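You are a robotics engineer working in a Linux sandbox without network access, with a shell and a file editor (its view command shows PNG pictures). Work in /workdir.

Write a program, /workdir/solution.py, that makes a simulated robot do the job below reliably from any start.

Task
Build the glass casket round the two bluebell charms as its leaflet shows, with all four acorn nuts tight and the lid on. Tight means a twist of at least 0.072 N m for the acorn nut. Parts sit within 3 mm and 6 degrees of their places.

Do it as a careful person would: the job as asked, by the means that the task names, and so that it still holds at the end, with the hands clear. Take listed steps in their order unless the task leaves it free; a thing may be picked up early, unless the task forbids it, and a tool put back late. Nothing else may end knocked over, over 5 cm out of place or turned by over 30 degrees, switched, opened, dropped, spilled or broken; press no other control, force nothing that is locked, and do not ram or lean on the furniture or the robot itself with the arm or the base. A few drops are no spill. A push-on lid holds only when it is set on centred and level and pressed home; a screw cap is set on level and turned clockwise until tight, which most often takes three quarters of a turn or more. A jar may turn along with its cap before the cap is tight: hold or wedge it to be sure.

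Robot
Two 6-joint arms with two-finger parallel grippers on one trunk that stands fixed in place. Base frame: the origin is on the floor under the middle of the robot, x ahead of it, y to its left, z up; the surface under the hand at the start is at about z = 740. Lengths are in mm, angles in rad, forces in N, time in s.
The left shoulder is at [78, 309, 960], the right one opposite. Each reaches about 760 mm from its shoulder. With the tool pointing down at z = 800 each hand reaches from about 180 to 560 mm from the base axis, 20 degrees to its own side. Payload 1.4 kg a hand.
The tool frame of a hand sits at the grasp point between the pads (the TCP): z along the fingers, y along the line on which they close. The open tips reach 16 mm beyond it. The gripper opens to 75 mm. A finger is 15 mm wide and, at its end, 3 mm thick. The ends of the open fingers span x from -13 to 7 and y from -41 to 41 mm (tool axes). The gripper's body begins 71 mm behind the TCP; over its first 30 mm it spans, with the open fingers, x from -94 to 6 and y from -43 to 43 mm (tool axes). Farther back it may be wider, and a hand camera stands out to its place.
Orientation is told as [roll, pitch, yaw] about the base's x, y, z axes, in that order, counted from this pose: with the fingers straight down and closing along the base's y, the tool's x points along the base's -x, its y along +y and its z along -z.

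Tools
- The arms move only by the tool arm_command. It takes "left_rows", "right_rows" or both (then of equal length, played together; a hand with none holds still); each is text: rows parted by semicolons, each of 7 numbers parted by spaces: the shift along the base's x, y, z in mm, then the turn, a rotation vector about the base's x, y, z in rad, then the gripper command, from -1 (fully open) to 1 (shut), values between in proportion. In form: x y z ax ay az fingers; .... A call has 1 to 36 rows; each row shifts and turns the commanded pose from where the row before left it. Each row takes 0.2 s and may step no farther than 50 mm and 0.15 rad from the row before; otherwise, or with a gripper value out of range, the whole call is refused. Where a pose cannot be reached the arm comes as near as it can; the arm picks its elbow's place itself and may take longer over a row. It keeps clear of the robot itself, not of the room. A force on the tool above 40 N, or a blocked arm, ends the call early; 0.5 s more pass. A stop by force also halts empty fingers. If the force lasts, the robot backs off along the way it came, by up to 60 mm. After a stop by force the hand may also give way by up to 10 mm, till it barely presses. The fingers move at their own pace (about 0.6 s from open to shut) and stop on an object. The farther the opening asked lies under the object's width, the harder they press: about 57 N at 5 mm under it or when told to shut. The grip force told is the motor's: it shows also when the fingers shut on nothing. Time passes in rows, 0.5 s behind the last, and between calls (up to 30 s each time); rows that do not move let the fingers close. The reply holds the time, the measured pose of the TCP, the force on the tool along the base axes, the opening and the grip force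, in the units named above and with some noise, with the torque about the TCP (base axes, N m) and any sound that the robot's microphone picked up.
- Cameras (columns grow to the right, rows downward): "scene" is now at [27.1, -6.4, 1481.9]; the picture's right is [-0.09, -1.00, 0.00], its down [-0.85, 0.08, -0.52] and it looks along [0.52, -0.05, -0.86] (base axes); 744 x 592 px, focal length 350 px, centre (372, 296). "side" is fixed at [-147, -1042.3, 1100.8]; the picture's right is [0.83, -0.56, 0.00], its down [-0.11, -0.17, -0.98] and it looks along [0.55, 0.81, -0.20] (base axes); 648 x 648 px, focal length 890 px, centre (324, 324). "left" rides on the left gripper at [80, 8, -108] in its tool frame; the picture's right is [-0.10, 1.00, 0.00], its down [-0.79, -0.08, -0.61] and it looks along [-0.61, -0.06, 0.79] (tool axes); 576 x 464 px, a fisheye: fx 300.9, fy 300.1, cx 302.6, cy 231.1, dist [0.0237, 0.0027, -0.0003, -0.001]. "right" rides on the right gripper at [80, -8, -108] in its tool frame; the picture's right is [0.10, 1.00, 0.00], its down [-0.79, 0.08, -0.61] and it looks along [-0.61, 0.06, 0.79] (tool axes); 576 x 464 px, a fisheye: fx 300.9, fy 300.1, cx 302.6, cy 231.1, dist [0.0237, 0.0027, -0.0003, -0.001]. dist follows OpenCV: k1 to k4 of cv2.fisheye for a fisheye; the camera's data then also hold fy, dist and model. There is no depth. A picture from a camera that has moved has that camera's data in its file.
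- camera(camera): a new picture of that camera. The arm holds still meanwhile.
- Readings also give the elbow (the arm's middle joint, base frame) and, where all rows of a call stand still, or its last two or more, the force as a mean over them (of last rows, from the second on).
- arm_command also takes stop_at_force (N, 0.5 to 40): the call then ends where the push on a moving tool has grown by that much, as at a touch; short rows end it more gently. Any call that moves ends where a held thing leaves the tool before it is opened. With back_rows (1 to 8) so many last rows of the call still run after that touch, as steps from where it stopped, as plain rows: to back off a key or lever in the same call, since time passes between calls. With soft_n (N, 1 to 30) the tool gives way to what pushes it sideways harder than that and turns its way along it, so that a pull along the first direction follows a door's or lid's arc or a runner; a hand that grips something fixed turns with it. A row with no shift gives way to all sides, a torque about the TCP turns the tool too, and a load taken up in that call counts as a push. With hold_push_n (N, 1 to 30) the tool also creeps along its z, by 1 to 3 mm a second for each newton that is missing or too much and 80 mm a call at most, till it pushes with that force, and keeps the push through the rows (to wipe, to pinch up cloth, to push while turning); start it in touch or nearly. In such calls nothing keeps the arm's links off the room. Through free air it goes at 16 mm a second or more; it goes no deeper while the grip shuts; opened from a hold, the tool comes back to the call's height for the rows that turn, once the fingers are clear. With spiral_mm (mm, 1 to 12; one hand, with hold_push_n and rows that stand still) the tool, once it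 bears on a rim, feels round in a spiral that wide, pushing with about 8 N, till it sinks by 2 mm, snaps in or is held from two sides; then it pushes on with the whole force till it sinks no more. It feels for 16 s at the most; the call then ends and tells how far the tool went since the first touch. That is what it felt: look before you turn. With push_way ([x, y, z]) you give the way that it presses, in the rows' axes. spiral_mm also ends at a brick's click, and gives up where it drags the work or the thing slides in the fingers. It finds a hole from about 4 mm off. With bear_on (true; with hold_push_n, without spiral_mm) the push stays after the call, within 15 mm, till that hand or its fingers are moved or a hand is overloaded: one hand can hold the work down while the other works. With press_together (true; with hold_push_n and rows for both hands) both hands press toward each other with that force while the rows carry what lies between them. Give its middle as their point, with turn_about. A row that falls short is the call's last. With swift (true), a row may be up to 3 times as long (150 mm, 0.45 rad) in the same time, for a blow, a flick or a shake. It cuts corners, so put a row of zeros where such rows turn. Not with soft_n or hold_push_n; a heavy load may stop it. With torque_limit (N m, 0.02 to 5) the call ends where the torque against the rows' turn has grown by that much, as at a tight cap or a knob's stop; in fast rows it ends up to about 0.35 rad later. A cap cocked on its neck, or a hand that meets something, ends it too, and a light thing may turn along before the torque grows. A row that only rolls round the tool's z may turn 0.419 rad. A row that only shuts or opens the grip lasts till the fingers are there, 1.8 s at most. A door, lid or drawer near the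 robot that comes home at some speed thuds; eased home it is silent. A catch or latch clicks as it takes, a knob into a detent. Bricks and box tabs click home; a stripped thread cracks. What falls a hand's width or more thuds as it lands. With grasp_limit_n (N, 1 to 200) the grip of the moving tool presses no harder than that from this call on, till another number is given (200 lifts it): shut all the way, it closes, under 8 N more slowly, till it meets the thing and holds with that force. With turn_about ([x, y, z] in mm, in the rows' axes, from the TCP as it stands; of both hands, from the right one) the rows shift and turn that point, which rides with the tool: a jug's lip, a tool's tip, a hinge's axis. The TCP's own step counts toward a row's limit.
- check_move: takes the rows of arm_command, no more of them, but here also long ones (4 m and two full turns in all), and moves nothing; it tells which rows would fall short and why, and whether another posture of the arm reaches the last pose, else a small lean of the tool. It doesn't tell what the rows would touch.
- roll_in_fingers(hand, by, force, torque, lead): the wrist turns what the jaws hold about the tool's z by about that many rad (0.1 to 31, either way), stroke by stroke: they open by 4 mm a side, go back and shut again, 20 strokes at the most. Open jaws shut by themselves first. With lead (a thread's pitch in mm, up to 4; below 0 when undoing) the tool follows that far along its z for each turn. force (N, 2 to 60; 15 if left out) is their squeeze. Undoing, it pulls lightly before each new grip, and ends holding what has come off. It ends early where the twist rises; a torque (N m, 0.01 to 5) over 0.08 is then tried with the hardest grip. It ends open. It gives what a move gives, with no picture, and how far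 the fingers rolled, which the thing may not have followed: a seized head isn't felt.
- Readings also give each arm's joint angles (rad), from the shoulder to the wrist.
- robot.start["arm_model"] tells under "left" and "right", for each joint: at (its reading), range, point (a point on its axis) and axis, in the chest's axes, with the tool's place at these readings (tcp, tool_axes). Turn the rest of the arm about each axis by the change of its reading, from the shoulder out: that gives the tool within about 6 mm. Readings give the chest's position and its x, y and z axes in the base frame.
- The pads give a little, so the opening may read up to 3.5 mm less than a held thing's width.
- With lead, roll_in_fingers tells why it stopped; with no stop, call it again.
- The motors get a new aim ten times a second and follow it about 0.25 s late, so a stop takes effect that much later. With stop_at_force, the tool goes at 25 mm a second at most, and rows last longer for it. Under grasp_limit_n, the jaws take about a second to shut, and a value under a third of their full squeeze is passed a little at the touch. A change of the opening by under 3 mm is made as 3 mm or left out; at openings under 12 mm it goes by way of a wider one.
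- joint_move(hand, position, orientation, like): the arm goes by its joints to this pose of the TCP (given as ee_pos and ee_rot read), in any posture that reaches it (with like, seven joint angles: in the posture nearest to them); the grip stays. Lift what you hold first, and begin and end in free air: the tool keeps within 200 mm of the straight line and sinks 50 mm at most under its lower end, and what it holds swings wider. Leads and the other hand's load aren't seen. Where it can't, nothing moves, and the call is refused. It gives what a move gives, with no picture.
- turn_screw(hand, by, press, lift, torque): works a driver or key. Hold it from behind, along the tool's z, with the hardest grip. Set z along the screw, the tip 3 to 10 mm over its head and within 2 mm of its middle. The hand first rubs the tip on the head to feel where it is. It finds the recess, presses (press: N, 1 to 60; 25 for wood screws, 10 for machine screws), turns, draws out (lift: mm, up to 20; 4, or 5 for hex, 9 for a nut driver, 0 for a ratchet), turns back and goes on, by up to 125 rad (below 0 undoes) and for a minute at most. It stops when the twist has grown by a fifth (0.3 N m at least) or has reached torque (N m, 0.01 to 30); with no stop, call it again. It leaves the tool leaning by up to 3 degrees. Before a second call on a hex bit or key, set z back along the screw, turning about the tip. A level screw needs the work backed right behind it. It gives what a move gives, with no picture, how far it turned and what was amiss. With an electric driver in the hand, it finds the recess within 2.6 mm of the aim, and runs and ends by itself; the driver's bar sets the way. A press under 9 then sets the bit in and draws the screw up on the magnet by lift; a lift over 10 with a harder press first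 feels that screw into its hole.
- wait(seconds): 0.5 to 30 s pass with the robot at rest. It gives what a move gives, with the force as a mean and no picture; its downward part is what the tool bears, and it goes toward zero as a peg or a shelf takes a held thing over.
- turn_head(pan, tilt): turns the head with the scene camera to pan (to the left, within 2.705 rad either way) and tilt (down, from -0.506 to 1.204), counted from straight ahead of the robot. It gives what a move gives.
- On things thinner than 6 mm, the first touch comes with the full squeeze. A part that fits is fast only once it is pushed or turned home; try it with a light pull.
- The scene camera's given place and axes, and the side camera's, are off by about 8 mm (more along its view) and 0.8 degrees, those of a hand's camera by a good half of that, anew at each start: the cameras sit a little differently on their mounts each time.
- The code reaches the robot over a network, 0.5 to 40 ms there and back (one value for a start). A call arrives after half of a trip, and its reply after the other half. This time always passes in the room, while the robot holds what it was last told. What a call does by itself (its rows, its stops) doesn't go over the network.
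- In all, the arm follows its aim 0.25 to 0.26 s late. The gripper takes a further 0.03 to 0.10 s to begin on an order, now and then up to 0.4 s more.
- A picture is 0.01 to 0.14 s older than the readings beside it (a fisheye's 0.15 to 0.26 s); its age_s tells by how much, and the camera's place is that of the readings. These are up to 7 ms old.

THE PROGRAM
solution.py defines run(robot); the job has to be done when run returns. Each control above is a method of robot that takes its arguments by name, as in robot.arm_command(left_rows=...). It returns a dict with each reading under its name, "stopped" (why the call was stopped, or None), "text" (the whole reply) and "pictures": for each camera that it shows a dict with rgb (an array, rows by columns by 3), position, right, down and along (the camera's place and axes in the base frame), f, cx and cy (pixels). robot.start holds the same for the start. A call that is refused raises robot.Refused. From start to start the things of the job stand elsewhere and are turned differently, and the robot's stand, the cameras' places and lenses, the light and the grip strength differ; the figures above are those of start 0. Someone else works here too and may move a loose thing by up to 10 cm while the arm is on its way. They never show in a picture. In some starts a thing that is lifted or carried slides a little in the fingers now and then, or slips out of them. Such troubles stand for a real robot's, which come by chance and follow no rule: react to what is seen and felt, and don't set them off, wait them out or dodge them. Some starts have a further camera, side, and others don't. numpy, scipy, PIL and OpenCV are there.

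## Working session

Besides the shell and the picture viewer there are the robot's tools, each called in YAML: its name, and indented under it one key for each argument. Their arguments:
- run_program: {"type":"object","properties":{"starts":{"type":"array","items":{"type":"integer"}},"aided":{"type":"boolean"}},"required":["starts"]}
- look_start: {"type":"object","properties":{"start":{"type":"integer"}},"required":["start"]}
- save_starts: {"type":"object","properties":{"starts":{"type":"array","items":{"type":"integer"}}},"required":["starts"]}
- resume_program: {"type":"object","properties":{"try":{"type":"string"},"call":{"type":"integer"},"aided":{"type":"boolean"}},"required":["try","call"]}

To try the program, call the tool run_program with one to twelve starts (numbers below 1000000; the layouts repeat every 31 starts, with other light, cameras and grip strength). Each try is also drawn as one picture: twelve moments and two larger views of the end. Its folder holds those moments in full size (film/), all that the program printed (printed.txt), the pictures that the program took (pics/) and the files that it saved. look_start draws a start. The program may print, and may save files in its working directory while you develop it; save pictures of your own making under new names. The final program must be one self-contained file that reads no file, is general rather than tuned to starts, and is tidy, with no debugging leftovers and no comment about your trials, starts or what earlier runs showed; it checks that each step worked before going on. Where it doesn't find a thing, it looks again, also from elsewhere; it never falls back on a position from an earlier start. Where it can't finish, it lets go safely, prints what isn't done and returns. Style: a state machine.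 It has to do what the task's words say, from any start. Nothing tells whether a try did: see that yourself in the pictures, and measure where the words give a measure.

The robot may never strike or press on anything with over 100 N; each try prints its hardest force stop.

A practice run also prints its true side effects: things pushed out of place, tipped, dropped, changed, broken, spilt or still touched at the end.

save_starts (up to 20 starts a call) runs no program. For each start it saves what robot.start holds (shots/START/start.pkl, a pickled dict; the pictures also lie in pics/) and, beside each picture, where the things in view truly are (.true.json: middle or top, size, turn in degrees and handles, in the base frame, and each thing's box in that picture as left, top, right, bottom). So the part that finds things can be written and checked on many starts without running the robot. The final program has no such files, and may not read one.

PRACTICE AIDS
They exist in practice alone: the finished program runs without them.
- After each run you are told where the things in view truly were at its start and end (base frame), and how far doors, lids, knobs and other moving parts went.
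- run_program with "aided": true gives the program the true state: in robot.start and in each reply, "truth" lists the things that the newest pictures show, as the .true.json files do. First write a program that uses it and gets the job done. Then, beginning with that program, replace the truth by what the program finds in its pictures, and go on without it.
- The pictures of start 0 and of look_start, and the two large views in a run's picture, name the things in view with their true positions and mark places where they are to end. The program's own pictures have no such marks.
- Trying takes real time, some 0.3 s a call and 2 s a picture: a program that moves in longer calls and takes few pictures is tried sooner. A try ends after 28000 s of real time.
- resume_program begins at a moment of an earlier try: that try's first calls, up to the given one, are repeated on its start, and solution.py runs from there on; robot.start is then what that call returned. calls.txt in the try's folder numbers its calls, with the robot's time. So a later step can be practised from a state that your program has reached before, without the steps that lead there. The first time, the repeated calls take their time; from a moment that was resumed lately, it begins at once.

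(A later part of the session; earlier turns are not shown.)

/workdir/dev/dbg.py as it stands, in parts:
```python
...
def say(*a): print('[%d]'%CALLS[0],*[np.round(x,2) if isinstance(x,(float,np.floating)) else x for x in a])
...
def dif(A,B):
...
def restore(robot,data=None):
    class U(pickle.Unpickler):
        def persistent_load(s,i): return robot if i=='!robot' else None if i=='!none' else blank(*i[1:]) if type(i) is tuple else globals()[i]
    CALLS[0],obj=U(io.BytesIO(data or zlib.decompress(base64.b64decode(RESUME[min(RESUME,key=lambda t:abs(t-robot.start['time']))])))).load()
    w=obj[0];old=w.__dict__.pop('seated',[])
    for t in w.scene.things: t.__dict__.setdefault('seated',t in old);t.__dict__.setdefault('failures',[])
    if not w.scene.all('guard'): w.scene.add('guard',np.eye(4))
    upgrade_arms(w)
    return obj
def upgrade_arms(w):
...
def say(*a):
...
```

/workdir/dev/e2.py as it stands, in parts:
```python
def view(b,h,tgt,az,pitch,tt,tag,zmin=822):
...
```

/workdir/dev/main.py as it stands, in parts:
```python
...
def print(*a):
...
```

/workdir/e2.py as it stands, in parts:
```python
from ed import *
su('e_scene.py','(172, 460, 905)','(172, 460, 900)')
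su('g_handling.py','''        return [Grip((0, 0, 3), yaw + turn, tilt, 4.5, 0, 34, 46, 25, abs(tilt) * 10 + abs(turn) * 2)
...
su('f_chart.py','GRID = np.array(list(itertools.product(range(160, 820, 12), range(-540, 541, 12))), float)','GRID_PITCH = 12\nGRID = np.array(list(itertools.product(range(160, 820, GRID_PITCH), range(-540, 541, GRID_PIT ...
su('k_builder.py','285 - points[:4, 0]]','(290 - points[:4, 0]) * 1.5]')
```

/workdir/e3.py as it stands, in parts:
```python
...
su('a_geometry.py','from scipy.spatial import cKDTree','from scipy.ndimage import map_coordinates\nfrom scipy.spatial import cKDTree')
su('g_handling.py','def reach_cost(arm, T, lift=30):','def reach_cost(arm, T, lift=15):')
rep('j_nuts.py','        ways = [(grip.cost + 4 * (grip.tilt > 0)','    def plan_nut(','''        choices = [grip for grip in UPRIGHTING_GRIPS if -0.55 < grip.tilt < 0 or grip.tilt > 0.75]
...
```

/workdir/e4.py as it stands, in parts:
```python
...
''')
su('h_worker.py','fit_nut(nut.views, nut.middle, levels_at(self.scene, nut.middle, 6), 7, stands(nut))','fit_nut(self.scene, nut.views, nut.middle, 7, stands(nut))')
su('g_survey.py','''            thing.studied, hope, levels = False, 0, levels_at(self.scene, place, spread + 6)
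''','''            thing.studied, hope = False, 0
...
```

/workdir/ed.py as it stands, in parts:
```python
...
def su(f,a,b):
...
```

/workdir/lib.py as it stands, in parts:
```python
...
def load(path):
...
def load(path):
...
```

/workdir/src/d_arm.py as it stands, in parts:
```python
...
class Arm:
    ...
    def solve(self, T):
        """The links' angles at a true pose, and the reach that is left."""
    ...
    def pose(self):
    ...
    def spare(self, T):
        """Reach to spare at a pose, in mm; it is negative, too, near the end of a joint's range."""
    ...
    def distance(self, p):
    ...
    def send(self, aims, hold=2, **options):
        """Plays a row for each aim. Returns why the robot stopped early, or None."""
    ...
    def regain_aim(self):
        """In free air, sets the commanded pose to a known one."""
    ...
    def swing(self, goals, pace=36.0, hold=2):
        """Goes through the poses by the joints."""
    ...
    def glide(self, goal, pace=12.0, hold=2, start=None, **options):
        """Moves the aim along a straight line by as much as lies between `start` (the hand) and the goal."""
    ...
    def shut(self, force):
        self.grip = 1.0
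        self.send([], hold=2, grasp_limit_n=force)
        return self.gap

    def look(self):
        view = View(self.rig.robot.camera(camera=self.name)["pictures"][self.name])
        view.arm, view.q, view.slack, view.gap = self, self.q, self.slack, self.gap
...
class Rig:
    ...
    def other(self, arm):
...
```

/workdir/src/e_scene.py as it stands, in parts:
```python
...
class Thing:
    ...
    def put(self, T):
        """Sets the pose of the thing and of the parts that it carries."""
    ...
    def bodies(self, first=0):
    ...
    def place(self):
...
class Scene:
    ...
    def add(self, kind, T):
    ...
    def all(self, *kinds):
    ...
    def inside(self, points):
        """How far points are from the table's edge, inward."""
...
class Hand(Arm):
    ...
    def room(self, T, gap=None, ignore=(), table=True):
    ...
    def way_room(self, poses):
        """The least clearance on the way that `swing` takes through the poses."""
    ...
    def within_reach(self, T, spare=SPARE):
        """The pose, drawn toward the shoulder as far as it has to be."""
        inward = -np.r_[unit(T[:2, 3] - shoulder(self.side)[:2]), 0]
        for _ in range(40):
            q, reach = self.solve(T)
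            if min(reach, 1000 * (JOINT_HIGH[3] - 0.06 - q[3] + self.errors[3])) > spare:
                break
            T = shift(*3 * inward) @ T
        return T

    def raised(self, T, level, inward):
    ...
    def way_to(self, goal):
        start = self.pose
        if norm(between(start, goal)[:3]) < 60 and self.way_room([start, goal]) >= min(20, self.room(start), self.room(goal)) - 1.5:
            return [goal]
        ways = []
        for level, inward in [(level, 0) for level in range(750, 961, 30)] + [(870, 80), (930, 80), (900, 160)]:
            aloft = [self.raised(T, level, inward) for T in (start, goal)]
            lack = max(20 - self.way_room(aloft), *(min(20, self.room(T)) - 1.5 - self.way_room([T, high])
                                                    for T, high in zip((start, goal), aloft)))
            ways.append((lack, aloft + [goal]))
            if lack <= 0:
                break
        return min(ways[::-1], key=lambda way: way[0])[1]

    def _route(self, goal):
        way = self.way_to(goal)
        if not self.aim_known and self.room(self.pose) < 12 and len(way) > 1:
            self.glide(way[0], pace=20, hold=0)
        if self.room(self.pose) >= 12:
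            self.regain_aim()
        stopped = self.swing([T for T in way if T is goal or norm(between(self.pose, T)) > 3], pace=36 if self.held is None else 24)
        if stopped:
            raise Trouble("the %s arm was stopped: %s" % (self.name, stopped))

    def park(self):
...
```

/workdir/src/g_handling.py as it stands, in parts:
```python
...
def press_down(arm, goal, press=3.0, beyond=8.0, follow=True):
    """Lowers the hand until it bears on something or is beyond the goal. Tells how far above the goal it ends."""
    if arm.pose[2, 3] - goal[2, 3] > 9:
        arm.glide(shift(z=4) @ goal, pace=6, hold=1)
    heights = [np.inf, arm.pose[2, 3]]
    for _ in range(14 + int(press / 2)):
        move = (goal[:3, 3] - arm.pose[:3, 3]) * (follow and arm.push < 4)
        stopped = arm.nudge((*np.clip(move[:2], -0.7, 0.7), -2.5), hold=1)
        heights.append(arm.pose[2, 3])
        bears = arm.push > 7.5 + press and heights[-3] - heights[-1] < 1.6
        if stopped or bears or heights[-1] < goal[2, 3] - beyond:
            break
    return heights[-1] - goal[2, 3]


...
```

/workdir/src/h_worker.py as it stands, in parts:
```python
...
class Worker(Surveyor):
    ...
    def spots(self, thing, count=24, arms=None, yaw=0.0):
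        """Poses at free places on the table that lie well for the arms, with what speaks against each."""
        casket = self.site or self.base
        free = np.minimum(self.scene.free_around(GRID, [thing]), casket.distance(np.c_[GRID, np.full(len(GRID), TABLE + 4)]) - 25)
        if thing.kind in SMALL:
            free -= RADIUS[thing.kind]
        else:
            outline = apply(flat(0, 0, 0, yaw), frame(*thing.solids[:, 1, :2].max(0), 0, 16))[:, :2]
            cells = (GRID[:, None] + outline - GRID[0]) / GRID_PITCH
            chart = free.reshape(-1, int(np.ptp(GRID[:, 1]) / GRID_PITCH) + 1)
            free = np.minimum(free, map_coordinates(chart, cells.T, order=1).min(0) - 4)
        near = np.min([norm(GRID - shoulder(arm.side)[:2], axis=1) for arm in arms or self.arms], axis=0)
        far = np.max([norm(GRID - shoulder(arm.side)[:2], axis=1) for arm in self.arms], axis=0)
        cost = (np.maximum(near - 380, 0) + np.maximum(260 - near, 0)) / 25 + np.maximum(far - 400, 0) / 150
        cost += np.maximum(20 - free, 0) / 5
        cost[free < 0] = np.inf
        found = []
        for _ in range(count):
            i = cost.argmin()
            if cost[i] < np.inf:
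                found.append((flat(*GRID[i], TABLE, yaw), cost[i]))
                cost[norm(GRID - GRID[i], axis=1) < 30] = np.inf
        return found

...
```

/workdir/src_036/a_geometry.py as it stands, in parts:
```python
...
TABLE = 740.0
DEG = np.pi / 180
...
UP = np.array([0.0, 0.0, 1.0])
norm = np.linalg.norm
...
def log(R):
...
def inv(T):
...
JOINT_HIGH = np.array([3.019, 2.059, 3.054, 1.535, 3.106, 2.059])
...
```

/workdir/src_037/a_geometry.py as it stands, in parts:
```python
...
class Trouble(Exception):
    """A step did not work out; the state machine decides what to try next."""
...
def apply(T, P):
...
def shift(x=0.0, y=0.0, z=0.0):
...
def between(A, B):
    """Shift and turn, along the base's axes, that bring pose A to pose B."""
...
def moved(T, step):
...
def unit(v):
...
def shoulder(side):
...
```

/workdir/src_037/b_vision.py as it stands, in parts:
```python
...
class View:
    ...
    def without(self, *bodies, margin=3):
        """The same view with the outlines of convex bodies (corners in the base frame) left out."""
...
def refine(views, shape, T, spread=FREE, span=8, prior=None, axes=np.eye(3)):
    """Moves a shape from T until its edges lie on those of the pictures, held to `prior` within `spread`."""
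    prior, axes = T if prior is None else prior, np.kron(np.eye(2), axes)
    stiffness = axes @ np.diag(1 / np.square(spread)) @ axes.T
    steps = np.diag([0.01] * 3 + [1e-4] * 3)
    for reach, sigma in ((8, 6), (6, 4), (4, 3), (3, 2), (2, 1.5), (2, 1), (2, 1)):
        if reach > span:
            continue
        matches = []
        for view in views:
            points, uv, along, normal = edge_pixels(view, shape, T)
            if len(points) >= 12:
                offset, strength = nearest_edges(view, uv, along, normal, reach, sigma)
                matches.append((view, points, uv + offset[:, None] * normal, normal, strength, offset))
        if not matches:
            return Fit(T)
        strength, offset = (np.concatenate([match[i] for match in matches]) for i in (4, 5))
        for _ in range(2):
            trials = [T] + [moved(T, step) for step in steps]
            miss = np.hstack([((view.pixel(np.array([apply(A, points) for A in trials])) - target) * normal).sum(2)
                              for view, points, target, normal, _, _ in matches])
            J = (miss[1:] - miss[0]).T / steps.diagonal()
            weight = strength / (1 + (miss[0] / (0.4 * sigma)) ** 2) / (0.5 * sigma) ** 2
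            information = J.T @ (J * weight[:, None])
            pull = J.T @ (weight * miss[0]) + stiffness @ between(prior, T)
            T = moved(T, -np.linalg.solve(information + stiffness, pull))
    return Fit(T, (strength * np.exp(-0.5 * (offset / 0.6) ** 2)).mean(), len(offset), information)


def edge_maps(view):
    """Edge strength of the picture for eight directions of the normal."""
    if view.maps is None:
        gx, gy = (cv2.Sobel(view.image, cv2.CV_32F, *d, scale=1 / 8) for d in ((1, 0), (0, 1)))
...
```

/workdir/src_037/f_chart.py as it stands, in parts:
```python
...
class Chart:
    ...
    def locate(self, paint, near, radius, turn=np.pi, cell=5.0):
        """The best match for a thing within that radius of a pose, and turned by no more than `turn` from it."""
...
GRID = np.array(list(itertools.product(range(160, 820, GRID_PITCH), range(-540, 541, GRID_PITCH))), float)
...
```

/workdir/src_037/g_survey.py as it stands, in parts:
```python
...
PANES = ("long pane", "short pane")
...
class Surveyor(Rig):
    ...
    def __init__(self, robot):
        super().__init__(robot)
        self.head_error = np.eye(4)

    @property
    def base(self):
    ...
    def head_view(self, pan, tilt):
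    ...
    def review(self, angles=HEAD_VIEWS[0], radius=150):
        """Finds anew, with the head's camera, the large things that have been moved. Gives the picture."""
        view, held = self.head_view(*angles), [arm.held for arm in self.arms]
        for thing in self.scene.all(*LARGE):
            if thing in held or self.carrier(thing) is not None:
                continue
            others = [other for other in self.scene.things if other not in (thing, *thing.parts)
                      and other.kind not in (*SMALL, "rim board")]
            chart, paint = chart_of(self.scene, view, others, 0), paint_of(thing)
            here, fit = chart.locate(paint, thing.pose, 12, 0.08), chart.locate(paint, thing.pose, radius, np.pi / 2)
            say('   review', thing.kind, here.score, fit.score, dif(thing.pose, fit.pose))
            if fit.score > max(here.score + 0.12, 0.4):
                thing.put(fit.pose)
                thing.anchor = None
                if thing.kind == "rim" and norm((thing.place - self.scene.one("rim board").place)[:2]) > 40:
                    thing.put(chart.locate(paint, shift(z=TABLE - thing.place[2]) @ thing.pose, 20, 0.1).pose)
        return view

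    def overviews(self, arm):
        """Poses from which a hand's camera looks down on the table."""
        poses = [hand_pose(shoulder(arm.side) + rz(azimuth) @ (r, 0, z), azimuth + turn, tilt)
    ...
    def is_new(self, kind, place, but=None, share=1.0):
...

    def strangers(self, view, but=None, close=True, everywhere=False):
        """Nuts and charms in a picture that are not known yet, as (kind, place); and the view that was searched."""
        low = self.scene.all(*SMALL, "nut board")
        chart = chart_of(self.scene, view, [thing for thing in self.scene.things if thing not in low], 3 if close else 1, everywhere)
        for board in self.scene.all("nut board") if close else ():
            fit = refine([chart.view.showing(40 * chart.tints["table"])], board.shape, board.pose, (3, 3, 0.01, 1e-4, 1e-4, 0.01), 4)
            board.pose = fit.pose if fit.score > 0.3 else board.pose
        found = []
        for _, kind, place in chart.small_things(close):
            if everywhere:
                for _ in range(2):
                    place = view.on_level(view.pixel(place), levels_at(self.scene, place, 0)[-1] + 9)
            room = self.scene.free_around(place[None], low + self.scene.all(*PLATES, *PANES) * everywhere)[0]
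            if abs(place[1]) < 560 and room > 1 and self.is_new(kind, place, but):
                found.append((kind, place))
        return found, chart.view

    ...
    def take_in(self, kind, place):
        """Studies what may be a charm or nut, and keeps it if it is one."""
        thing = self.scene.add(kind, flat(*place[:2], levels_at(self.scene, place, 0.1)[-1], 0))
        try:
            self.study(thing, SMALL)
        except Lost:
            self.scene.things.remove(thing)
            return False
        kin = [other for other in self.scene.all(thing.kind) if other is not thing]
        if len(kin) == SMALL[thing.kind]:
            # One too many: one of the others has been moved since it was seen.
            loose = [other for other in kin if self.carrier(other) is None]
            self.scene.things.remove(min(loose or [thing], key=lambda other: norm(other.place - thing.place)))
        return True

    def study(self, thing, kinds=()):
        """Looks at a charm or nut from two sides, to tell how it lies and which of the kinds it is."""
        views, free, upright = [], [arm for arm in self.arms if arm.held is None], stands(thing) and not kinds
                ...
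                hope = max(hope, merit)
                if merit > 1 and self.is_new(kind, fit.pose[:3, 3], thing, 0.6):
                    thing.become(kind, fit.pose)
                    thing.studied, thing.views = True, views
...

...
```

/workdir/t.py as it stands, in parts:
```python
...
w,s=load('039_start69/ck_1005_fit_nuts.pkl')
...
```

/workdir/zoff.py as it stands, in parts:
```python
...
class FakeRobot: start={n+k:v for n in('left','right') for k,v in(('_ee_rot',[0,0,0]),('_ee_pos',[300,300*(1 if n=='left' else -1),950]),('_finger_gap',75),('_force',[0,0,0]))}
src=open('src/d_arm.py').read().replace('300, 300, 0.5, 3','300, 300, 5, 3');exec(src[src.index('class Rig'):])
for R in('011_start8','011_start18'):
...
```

```bash
cd /workdir; export OMP_NUM_THREADS=1; cat > e1.py <<'E'
from ed import *
su('e_scene.py','''        """The pose, drawn toward the shoulder as far as it has to be."""
        inward = -np.r_[unit(T[:2, 3] - shoulder(self.side)[:2]), 0]
        for _ in range(40):
            q, reach = self.solve(T)
            if min(reach, 1000 * (JOINT_HIGH[3] - 0.06 - q[3] + self.errors[3])) > spare:
                break
            T = shift(*3 * inward) @ T
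        return T
''','''        """The pose, drawn toward the shoulder and with the fingers swung outward as far as it has to be."""
        inward = -np.r_[unit(T[:2, 3] - shoulder(self.side)[:2]), 0]
        for _ in range(60):
            q, reach = self.solve(T)
            if reach < spare:
                T = shift(*3 * inward) @ T
            elif 1000 * (JOINT_HIGH[3] - 0.06 - q[3] + self.errors[3]) < spare:
                T = moved(T, np.r_[inward, np.cross(UP, inward) * DEG])
            else:
                break
        return T
''')
su('e_scene.py','''            lack = max(20 - self.way_room(aloft), *(min(20, self.room(T)) - 1.5 - self.way_room([T, high])
                                                    for T, high in zip((start, goal), aloft)))
''','''            lack = max(20 - self.way_room(aloft), *(min(20, self.room(T)) - 1.5 - self.way_room([T, high])
                                                    for T, high in zip((start, goal), aloft)))
            lack += 100 * (min(self.spare(T) for T in aloft) < -30)
''')
su('e_scene.py','''        way = self.way_to(goal)
        if not self.aim_known and self.room(self.pose) < 12 and len(way) > 1:
            self.glide(way[0], pace=20, hold=0)
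        if self.room(self.pose) >= 12:
            self.regain_aim()
        stopped = self.swing([T for T in way if T is goal or norm(between(self.pose, T)) > 3], pace=36 if self.held is None else 24)
        if stopped:
            raise Trouble("the %s arm was stopped: %s" % (self.name, stopped))
''','''        for _ in range(2):
            way = self.way_to(goal)
            if not self.aim_known and self.room(self.pose) < 12 and len(way) > 1:
                self.glide(way[0], pace=20, hold=0)
            if self.room(self.pose) >= 12:
                self.regain_aim()
            stopped = self.swing([T for T in way if T is goal or norm(between(self.pose, T)) > 3], pace=36 if self.held is None else 24)
            if stopped:
                raise Trouble("the %s arm was stopped: %s" % (self.name, stopped))
            miss = between(self.pose, goal)
            if norm(miss[:3]) < 25 and norm(miss[3:]) < 8 * DEG:
                return
            say('   SHORT', dif(self.pose, goal), self.rig.reply['text'][:300])
        raise Trouble("the %s hand does not get to its place" % self.name)
''')
su('d_arm.py','''        self.grip = 1.0
        self.send([], hold=2, grasp_limit_n=force)
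        return self.gap
''','''        self.grip = 1.0
        for _ in range(3):
            if not self.send([], hold=2, grasp_limit_n=force):
                break
        return self.gap
''')
su('g_handling.py','''        bears = arm.push > 7.5 + press and heights[-3] - heights[-1] < 1.6
''','''        bears = (arm.push > 7.5 + press or arm.force[2] > 13 + 1.5 * press) and heights[-3] - heights[-1] < 1.6
''')
su('g_survey.py','''        view, held = self.head_view(*angles), [arm.held for arm in self.arms]
''','''        view, held, shown = self.head_view(*angles), [arm.held for arm in self.arms], []
''')
su('g_survey.py','''                    thing.put(chart.locate(paint, shift(z=TABLE - thing.place[2]) @ thing.pose, 20, 0.1).pose)
        return view
''','''                    thing.put(chart.locate(paint, shift(z=TABLE - thing.place[2]) @ thing.pose, 20, 0.1).pose)
            elif here.score > 0.4:
                shown += [apply(here.pose @ inv(thing.pose), body) for body in thing.bodies()]
        return view.without(*shown, margin=1)
''')
su('g_survey.py','''moved. Gives the picture."""''','''moved. Gives the rest of the picture."""''')
su('g_survey.py','''                if merit > 1 and self.is_new(kind, fit.pose[:3, 3], thing, 0.6):
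''','''                if merit > 1 and self.is_new(kind, fit.pose[:3, 3], thing, 0.6) and not self.is_frame(Thing(kind, fit.pose).middle):
''')
su('g_survey.py','''    def strangers(self''','''    def is_frame(self, place):
        """Whether brass that is seen at a place belongs to the lid, the rim or a pane."""
        return any(thing.distance(place[None])[0] < 1.5 for thing in self.scene.all("lid", "rim", *PANES))

    def strangers(self''')
su('g_survey.py','''        self.head_error = np.eye(4)
''','''        self.head_error, self.forgotten = np.eye(4), []
''')
su('g_survey.py','''        kin = [other for other in self.scene.all(thing.kind) if other is not thing]
''','''        for other in self.forgotten:
            if other.kind == thing.kind and norm(other.middle - thing.middle) < 15:
                thing.failures = other.failures
        kin = [other for other in self.scene.all(thing.kind) if other is not thing]
''')
su('k_builder.py','''        self.scene.things.remove(thing)
        self.base.parts.pop(thing, None)
''','''        self.scene.things.remove(thing)
        self.forgotten.append(thing)
        self.base.parts.pop(thing, None)
''')
su('h_worker.py','''        cost += np.maximum(20 - free, 0) / 5
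''','''        cost += np.maximum(20 - free, 0) / 5 + np.maximum(70 - self.scene.inside(GRID), 0) / 12 * (thing.kind == "nut")
''')
su('../dev/dbg.py','''    if not w.scene.all('guard'): w.scene.add('guard',np.eye(4))
''','''    if not w.scene.all('guard'): w.scene.add('guard',np.eye(4))
    w.__dict__.setdefault('forgotten',[])
''')
su('../lib.py','''    if not w.scene.all('guard'): w.scene.add('guard',np.eye(4))
''','''    if not w.scene.all('guard'): w.scene.add('guard',np.eye(4))
    w.__dict__.setdefault('forgotten',[])
''')
E
python3 e1.py; python3 t.py | tail -8; grep -n "def without" -A12 src/b_vision.py; cat build.py
```

```text
(336.0 -185.2 781.3 yaw -61.2 slant 131.3)
(348.2 152.1 915.9 yaw 33.3 slant 156.7) [0.34 0.67 1.32 1.47 1.35 0.25] 18.566587044065276
(336.0 -185.2 916.3 yaw -61.2 slant 131.3) [1.08 0.57 1.51 0.16 1.6  0.02] 101.02309398198037
(336.0 -185.2 781.3 yaw -61.2 slant 131.3) [ 1.08  0.82  1.68 -0.27  1.6   0.03] 128.94043023538825
right [[  -0.58    0.81   -0.    202.91]
 [   0.81    0.58   -0.01 -498.37]
 [  -0.01   -0.01   -1.    995.15]
 [   0.      0.      0.      1.  ]]
94:    def without(self, *bodies, margin=3):
95-        """The same view with the outlines of convex bodies (corners in the base frame) left out."""
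96-        view = copy.copy(self)
97-        view.hidden, view.maps = self.hidden.copy(), None
98-        for body in bodies:
99-            view.hide(apply(inv(self.pose), body), margin)
100-        return view
101-
102-
103-# ---------------------------------------------------------------- edge models
104-
105-def box_corners(low, high):
106-    return np.array(list(itertools.product(*zip(low, high))), float)
import sys,glob,base64,zlib,pickle,pickletools,os
src=''.join(open(f).read() for f in sorted(glob.glob('/workdir/src/*.py')))
extra='';res={}
for n in sys.argv[1:]:
    if n.endswith('.pkl'):
        d=open(n,'rb').read();call=next(a for op,a,_ in pickletools.genops(d) if op.name.startswith('BININT'))
        t=[float(l.split()[1]) for l in open(os.path.dirname(n)+'/calls.txt') if l.split()[0]==str(call)][0]
        res[t]=base64.b64encode(zlib.compress(d));print(os.path.dirname(n).split('/')[-1],'call',call,'time',t)
    elif '=' in n: extra+='\n'+n+'\n'
    else: extra+='\n\n'+open('/workdir/dev/'+n+'.py').read()
if res: extra+='\nRESUME=%r\n'%res
open('/workdir/solution.py','w').write(src+extra)
compile(src+extra,'solution.py','exec')
```

```bash
cd /workdir; export OMP_NUM_THREADS=1; ls runs/036_start68/ck* runs/036_start62/ck* | tr '\n' ' '; python3 build.py dbg runs/036_start68/ck_0416_gather_nuts.pkl runs/036_start62/ck_1845_fit_lid.pkl runs/036_start73/ck_2081_fit_lid.pkl QUIET=True MAXSET=4 'STOP_AT="fit_rim"' main
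```

```text
runs/036_start62/ck_0043_find_parts.pkl runs/036_start62/ck_0070_place_base.pkl runs/036_start62/ck_0092_place_base.pkl runs/036_start62/ck_0112_fit_cushion.pkl runs/036_start62/ck_0112_place_base.pkl runs/036_start62/ck_0154_fit_charms.pkl runs/036_start62/ck_0186_fit_charms.pkl runs/036_start62/ck_0222_fit_charms.pkl runs/036_start62/ck_0222_fit_panes.pkl runs/036_start62/ck_0304_fit_panes.pkl runs/036_start62/ck_0341_fit_panes.pkl runs/036_start62/ck_0381_fit_panes.pkl runs/036_start62/ck_0397_fit_panes.pkl runs/036_start62/ck_0439_fit_panes.pkl runs/036_start62/ck_0439_return_rack.pkl runs/036_start62/ck_0455_gather_nuts.pkl runs/036_start62/ck_0455_return_rack.pkl runs/036_start62/ck_0465_recover.pkl runs/036_start62/ck_0472_fit_rim.pkl runs/036_start62/ck_0472_gather_nuts.pkl runs/036_start62/ck_0508_fit_nuts.pkl runs/036_start62/ck_0637_fit_nuts.pkl runs/036_start62/ck_0795_fit_nuts.pkl runs/036_start62/ck_0958_fit_nuts.pkl runs/036_start62/ck_1095_fit_nuts.pkl runs/036_start62/ck_1166_tighten_nuts.pkl runs/036_start62/ck_1784_fit_lid.pkl runs/036_start62/ck_1798_recover.pkl runs/036_start62/ck_1818_fit_lid.pkl runs/036_start62/ck_1832_recover.pkl runs/036_start62/ck_1834_recover.pkl runs/036_start62/ck_1845_fit_lid.pkl runs/036_start62/ck_1899_recover.pkl runs/036_start62/ck_1915_fit_lid.pkl runs/036_start62/ck_1917_recover.pkl runs/036_start62/ck_1932_fit_lid.pkl runs/036_start62/ck_1934_recover.pkl runs/036_start62/ck_1939_fit_lid.pkl runs/036_start62/ck_1950_recover.pkl runs/036_start68/ck_0043_find_parts.pkl runs/036_start68/ck_0075_place_base.pkl runs/036_start68/ck_0094_place_base.pkl runs/036_start68/ck_0118_fit_cushion.pkl runs/036_start68/ck_0118_place_base.pkl runs/036_start68/ck_0140_fit_charms.pkl runs/036_start68/ck_0181_fit_charms.pkl runs/036_start68/ck_0181_recover.pkl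 runs/036_start68/ck_0210_fit_charms.pkl runs/036_start68/ck_0243_fit_charms.pkl runs/036_start68/ck_0243_fit_panes.pkl runs/036_start68/ck_0291_fit_panes.pkl runs/036_start68/ck_0332_fit_panes.pkl runs/036_start68/ck_0368_fit_panes.pkl runs/036_start68/ck_0416_fit_panes.pkl runs/036_start68/ck_0416_gather_nuts.pkl runs/036_start68/ck_0416_recover.pkl runs/036_start68/ck_0416_return_rack.pkl 036_start68 call 416 time 714.3
036_start62 call 1845 time 3051.0
036_start73 call 2081 time 3340.6
```

resume_program:
  try: "036_start68"
  call: 416
  aided: true

```text
start 68: the program ran to its end; ended at 930 s after 103 calls; force stops 0; side effects: none; picture: runs/040_start68/film.png
truly, at the start (base frame, mm): casket base middle [554.0, 144.0, 773.0], turned -174.0 degrees; velvet cushion middle [392.0, 207.0, 746.0], turned 50.0 degrees; bluebell charm middle [359.0, -230.0, 746.0], turned 4.0 degrees; bluebell charm middle [481.0, -31.0, 746.0], turned 15.0 degrees; long pane middle [554.0, 419.0, 771.0], turned -71.0 degrees; short pane middle [509.0, 403.0, 771.0], turned -71.0 degrees; long pane middle [463.0, 387.0, 771.0], turned -71.0 degrees; short pane middle [418.0, 371.0, 771.0], turned -71.0 degrees; casket rim middle [590.0, 8.0, 759.0], turned -90.0 degrees; casket lid middle [367.0, 2.0, 753.0], turned -29.0 degrees; acorn nut middle [417.0, 88.0, 747.0], turned 129.0 degrees; acorn nut middle [347.0, 96.0, 747.0], turned 19.0 degrees; acorn nut middle [408.0, -176.0, 755.0], turned -4.0 degrees; acorn nut middle [726.0, -98.0, 747.0], turned -55.0 degrees; pane board middle [486.0, 395.0, 750.0], turned -71.0 degrees; acorn board middle [510.0, -145.0, 744.0], turned -90.0 degrees
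truly, at the end (base frame, mm): casket base middle [368.0, -7.0, 773.0], turned 88.0 degrees; velvet cushion middle [367.0, -7.0, 758.0], turned 89.0 degrees; bluebell charm middle [376.0, 19.0, 767.0], turned -93.0 degrees; bluebell charm middle [376.0, -33.0, 767.0], turned -91.0 degrees; long pane middle [331.0, -7.0, 775.0], turned 88.0 degrees; short pane middle [367.0, -65.0, 775.0], turned -2.0 degrees; long pane middle [405.0, -8.0, 775.0], turned -92.0 degrees; short pane middle [369.0, 50.0, 775.0], turned -2.0 degrees; casket rim middle [592.0, 11.0, 759.0], turned -89.0 degrees; casket lid middle [369.0, -402.0, 753.0], turned -3.0 degrees; acorn nut middle [417.0, 88.0, 747.0], turned 129.0 degrees; acorn nut middle [347.0, 96.0, 747.0], turned 19.0 degrees; acorn nut middle [376.0, -228.0, 746.0], turned 90.0 degrees; acorn nut middle [391.0, 135.0, 746.0], turned 89.0 degrees; rim board middle [592.0, 9.0, 748.0], turned -90.0 degrees; pane board middle [486.0, 395.0, 750.0], turned -71.0 degrees
[416] gather_nuts: the nut cannot be raked
[519] END fit_rim setbacks 1 tight 0 seated 7
```

```bash
cd /workdir; cut -c1-200 runs/040_start68/detail.txt
```

```text
[416] STATE gather_nuts 0 714.3
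[416] gather_nuts: the nut cannot be raked
[416] 
[416] CHECKPOINT 0416_recover
[416] STATE recover 20 714.3
[416] CHECKPOINT 0416_gather_nuts
[416] STATE gather_nuts 20 714.3
[419]    study r nut 0.99 (401.0 -175.0 754.4 yaw -5.9 slant 90.0) [ 412. -173.]
[421]    study r nut 0.98 (400.6 -175.2 754.4 yaw -7.8 slant 90.0) [ 408. -176.]
[421] take nut right tilt 0 cost 1.8 (400.6 -175.2 754.4 yaw -7.8 slant 90.0) -> (369.0 -228.0 746.5 yaw 0.0 slant 90.0)
[423]    confirm nut 0.81 [ 0.48 -0.02  0.29]
[423]    refit nut 1.0 (0.51 -0.02 0.00 | -0.00 -0.00 -1.01)
[429]    touch -0.89 (0.96 0.55 -0.89 | 0.07 -0.24 0.24)
[439]    down (-0.70 -0.23 -0.67 | 0.20 -0.95 0.22)
[443]    study r nut 1.26 (368.3 -228.0 746.4 yaw 0.9 slant 90.0) [ 374. -229.]
[445]    study r nut 1.12 (367.8 -228.6 746.4 yaw 1.3 slant 90.0) [ 375. -228.]
[445] CHECKPOINT 0445_gather_nuts
[445] STATE gather_nuts 92 788.8
[445] take rim right tilt 51 cost 12.24 (591.8 8.0 757.0 yaw 89.9 slant 0.0) -> (691.9 -103.2 750.5 yaw 33.0 slant 9.0)
[447]    fit rim 0.57 203 (-0.82 -0.03 -0.06 | 0.12 0.03 0.24)
[447] sight right rim True (-0.73 -0.18 -0.08 | 0.00 0.00 0.25) None 17
[455]    hold rim 0.51 123 (0.72 -0.26 -0.75 | 0.19 0.07 0.06) 0.51 123 (0.48 -0.33 -0.20 | -0.14 -0.01 -0.18)
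[456]    rake over (0.23 -0.53 13.09 | 0.01 -0.14 0.04) 50.92
[462]    rake down (3.15 0.66 -3.94 | 0.44 -1.34 -0.01)
[473]    rake end (0.64 1.07 -1.69 | -0.05 0.02 -0.30)
[480]    hold rim 0.28 125 (0.17 0.08 0.01 | 0.24 -0.56 0.00) 0.57 128 (-0.09 0.90 2.99 | 2.76 -0.14 0.08)
[489]    down (1.49 1.47 0.68 | 0.47 -0.65 0.31)
[493]    study r nut 1.02 (673.3 -121.8 746.4 yaw -54.7 slant 90.0) [ 678. -131.]
[495]    study r nut 0.95 (674.2 -121.7 746.4 yaw -62.3 slant 90.0) [ 677. -128.]
[495] CHECKPOINT 0495_gather_nuts
[495] STATE gather_nuts 230 877.8
[495] take nut right tilt 45 cost 21.32 (674.2 -121.7 746.4 yaw -62.3 slant 90.0) -> (384.5 138.1 746.5 yaw -60.0 slant 90.0)
[497]    confirm nut 0.8 [-0.2  -0.04 -0.46]
[497]    refit nut 1.07 (-1.00 -0.19 -0.00 | 0.00 0.00 0.78)
[502]    touch -0.56 (-0.54 -0.19 -0.56 | 0.09 -0.49 -0.08)
[503] STOP arm_command stopped in row 2 (right hand): the held thing left the tool; the commanded pose is now the measured one
[512]    down (1.71 2.46 -0.28 | 0.59 -0.42 -0.04)
[517]    study l nut 0.91 (389.5 134.7 740.0 yaw 0.0 slant 0.0) [386. 134.]
[519]    study l nut 1.01 (383.5 135.0 746.4 yaw -1.6 slant 90.0) [390. 135.]
[519] CHECKPOINT 0519_gather_nuts
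[519] STATE gather_nuts 286 929.8
[519] CHECKPOINT 0519_fit_rim
[519] END fit_rim setbacks 1 tight 0 seated 7
```

View /workdir/runs/040_start68/film.png

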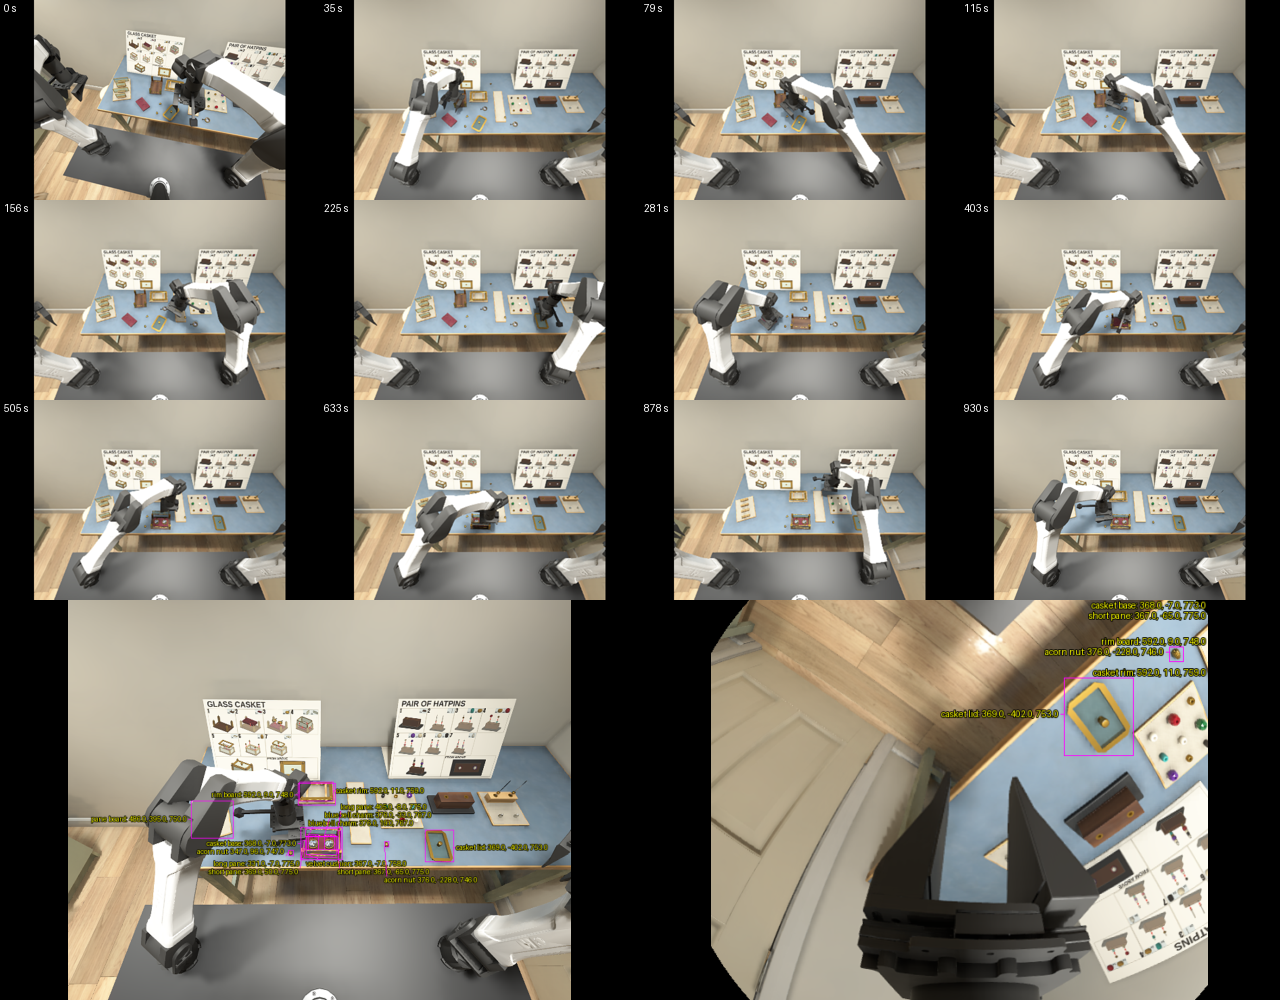

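resume_program:
  try: "036_start62"
  call: 1845
  aided: true

```text
start 62: the program ran to its end; ended at 3134 s after 52 calls; force stops 0; side effects: none; picture: runs/041_start62/film.png
truly, at the start (base frame, mm): casket base middle [533.0, 13.0, 773.0], turned -116.0 degrees; velvet cushion middle [390.0, 52.0, 746.0], turned 155.0 degrees; bluebell charm middle [571.0, -310.0, 754.0], turned -86.0 degrees; bluebell charm middle [356.0, -260.0, 749.0], turned 58.0 degrees; long pane middle [608.0, 225.0, 771.0], turned -105.0 degrees; short pane middle [562.0, 237.0, 771.0], turned -105.0 degrees; long pane middle [516.0, 250.0, 771.0], turned -105.0 degrees; short pane middle [469.0, 263.0, 771.0], turned -105.0 degrees; casket rim middle [585.0, -155.0, 759.0], turned -90.0 degrees; casket lid middle [408.0, -147.0, 753.0], turned -18.0 degrees; acorn nut middle [617.0, -306.0, 755.0], turned 154.0 degrees; acorn nut middle [685.0, -240.0, 747.0], turned -150.0 degrees; acorn nut middle [642.0, -256.0, 747.0], turned -6.0 degrees; acorn nut middle [515.0, -321.0, 755.0], turned 73.0 degrees; pane board middle [539.0, 244.0, 750.0], turned -105.0 degrees; acorn board middle [506.0, -298.0, 744.0], turned -92.0 degrees
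truly, at the end (base frame, mm): casket base middle [371.0, 23.0, 773.0], turned -79.0 degrees; velvet cushion middle [372.0, 23.0, 758.0], turned -79.0 degrees; bluebell charm middle [360.0, 47.0, 767.0], turned 96.0 degrees; bluebell charm middle [370.0, -4.0, 767.0], turned 95.0 degrees; long pane middle [408.0, 31.0, 775.0], turned -79.0 degrees; short pane middle [382.0, -33.0, 775.0], turned 11.0 degrees; long pane middle [335.0, 16.0, 775.0], turned -79.0 degrees; short pane middle [361.0, 79.0, 775.0], turned 11.0 degrees; casket rim middle [372.0, 23.0, 800.0], turned 101.0 degrees; casket lid middle [372.0, 23.0, 809.0], turned -79.0 degrees; acorn nut middle [419.0, -26.0, 811.0], turned 76.0 degrees; acorn nut middle [397.0, 86.0, 811.0], turned -116.0 degrees; acorn nut middle [324.0, 72.0, 811.0], turned -125.0 degrees; acorn nut middle [346.0, -40.0, 811.0], turned -105.0 degrees; glass pearl middle [460.0, -495.0, 755.0], turned 0.0 degrees; faceted bead middle [460.0, -445.0, 758.0], turned 0.0 degrees
[1897] END None setbacks 0 tight 4 seated 13
```

```bash
cd /workdir; cut -c1-200 runs/041_start62/detail.txt; ls runs/041_start62; cat runs/041_start62/printed.txt | tail -5
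```

```text
[1845] STATE fit_lid 0 3050.9
[1845] take lid right tilt 5 cost 1.38 (396.2 -158.7 739.3 yaw 1.3 slant 0.0) -> (371.7 23.8 796.4 yaw -79.3 slant 0.0)
[1848]    fit lid 0.72 121 (0.33 2.61 0.10 | -0.04 -0.47 0.05)
[1848] sight right lid True (0.33 2.58 0.18 | 0.00 0.00 0.21) 82 82
[1856]    hold lid 0.65 101 (0.47 0.01 -0.27 | 0.21 0.23 0.25) 0.65 101 (-0.01 -0.00 0.01 | -0.01 0.03 0.01)
[1856]    fit base 0.56 272 (-0.19 -1.66 0.75 | -0.09 0.31 -0.05)
[1856] sight right base True (0.10 -1.21 0.32 | 0.00 0.00 0.04) 80 80
[1858]    hold lid 0.66 101 (-0.06 -0.03 0.09 | -0.04 -0.00 0.00) 0.66 101 (0.03 0.00 -0.03 | 0.02 -0.04 0.00)
[1858]    fit base 0.48 143 (-0.14 0.92 1.61 | -0.16 -0.44 -0.45)
[1858] sight right base True (-0.26 0.93 -0.14 | 0.00 0.00 -0.19) 80 80
[1858]    miss [  0.86   2.21 -17.89] [-0.16 -0.26  0.35]
[1869]    hold lid 0.57 101 (0.02 -0.01 -0.05 | -0.06 -0.09 0.04) 0.58 101 (0.01 -0.00 -0.01 | 0.02 -0.00 0.01)
[1869]    fit base 0.48 167 (-0.20 0.71 0.76 | 0.10 -0.07 0.04)
[1869] sight right base True (-0.13 0.49 0.18 | 0.00 0.00 0.05) 80 80
[1869]    miss [-0.15 -0.15 -0.49] [-0.2   0.16  0.17]
[1874]    entry -1.6 (0.50 0.33 -1.60 | 0.28 -0.32 -0.13)
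[1888]    end -3.01 (0.14 -0.17 -3.01 | 0.74 -0.78 -0.16)
[1893]    fit base 0.48 208 (-0.30 0.07 0.05 | -0.01 0.19 0.22)
[1893] sight right base True (-0.18 0.09 -0.10 | 0.00 0.00 0.26) None 83
[1895]    fit base 0.49 148 (-1.53 -0.92 -0.70 | -0.99 1.99 0.00)
[1895] sight right base True (0.28 -0.16 -0.39 | 0.00 0.00 -0.07) 83 83
[1895]    inspect lid 0.46 245 (-0.16 0.45 -0.02 | 0.46 0.01 -0.37)
[1895] CHECKPOINT 1895_finish
[1895] STATE finish 77 3124.2
[1897] CHECKPOINT 1897_None
[1897] END None setbacks 0 tight 4 seated 13
calls.txt
ck_1895_finish.pkl
ck_1897_None.pkl
detail.txt
film
film.png
log.pkl
moves.pkl
pics
printed.txt
solution.py
[1897] END None setbacks 0 tight 4 seated 13
```

View /workdir/runs/041_start62/film.png

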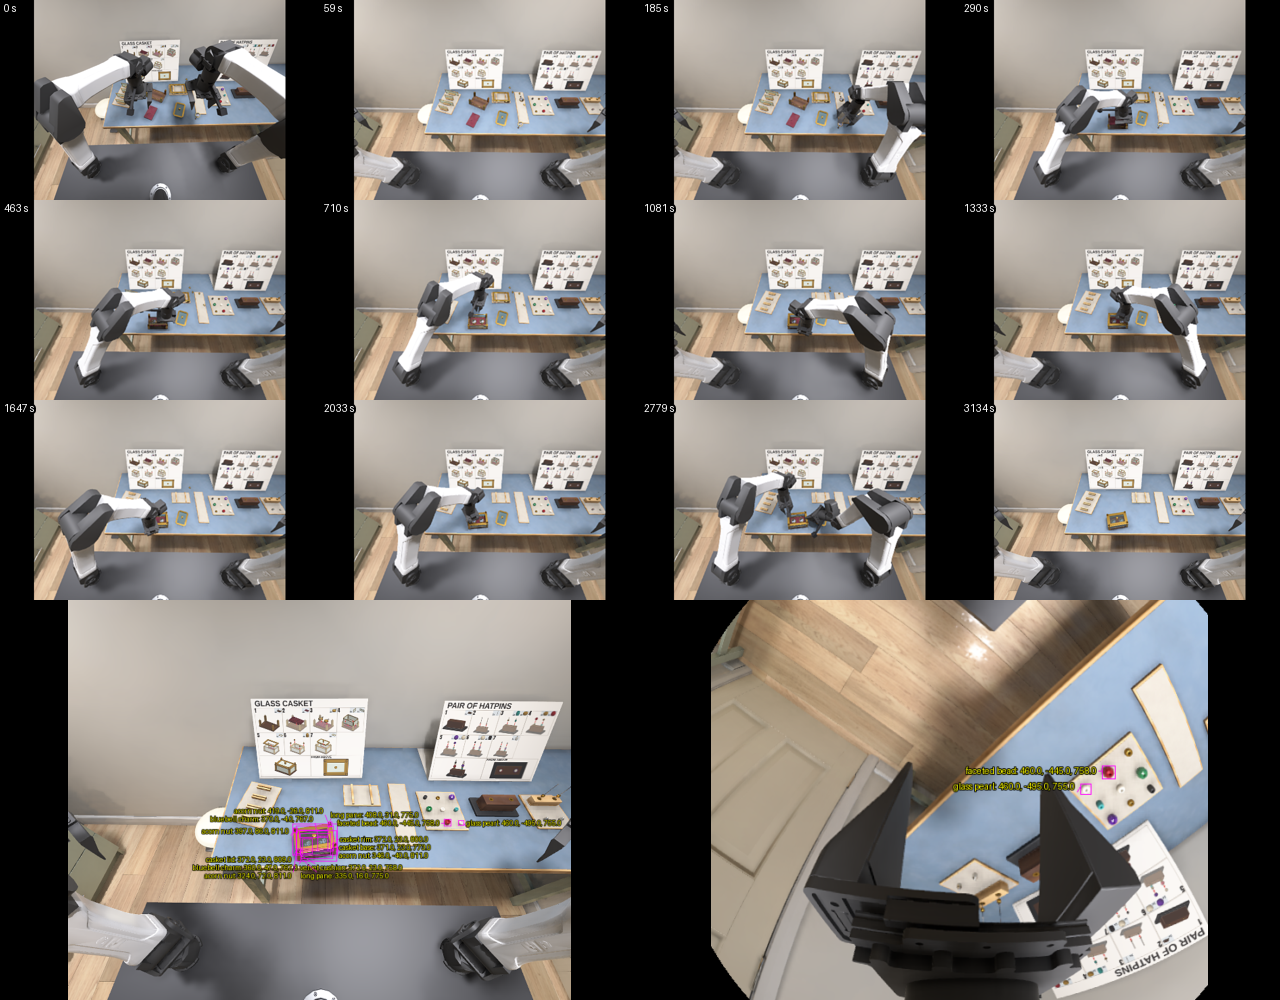

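```bash
cd /workdir; export OMP_NUM_THREADS=1
python3 - <<'E'
import pickle
L=pickle.load(open('/workdir/runs/041_start62/log.pkl','rb'))
for t in L[-1]['truth']:
    if t['name'] in('acorn nut','casket lid'): print(t)
E
python3 build.py dbg QUIET=True MAXSET=8 main; python3 lint.py | grep -v "unused\|traceback" | head; cp -r src src_042
```

```text
{'name': 'casket lid', 'centre': [372.0, 23.0, 809.0], 'size': [112.0, 72.0, 26.0], 'yaw': -79.0, 'tilt': 0, 'foot_top_z': [796.0, 822.0]}
{'name': 'acorn nut', 'centre': [419.0, -26.0, 811.0], 'size': [13.0, 13.0, 18.0], 'yaw': 76.0, 'tilt': 0, 'foot_top_z': [802.0, 820.0]}
{'name': 'acorn nut', 'centre': [397.0, 86.0, 811.0], 'size': [13.0, 13.0, 18.0], 'yaw': -116.0, 'tilt': 0, 'foot_top_z': [802.0, 820.0]}
{'name': 'acorn nut', 'centre': [324.0, 72.0, 811.0], 'size': [13.0, 13.0, 18.0], 'yaw': -125.0, 'tilt': 0, 'foot_top_z': [802.0, 820.0]}
{'name': 'acorn nut', 'centre': [346.0, -40.0, 811.0], 'size': [13.0, 13.0, 18.0], 'yaw': -105.0, 'tilt': 0, 'foot_top_z': [802.0, 820.0]}
set()
```

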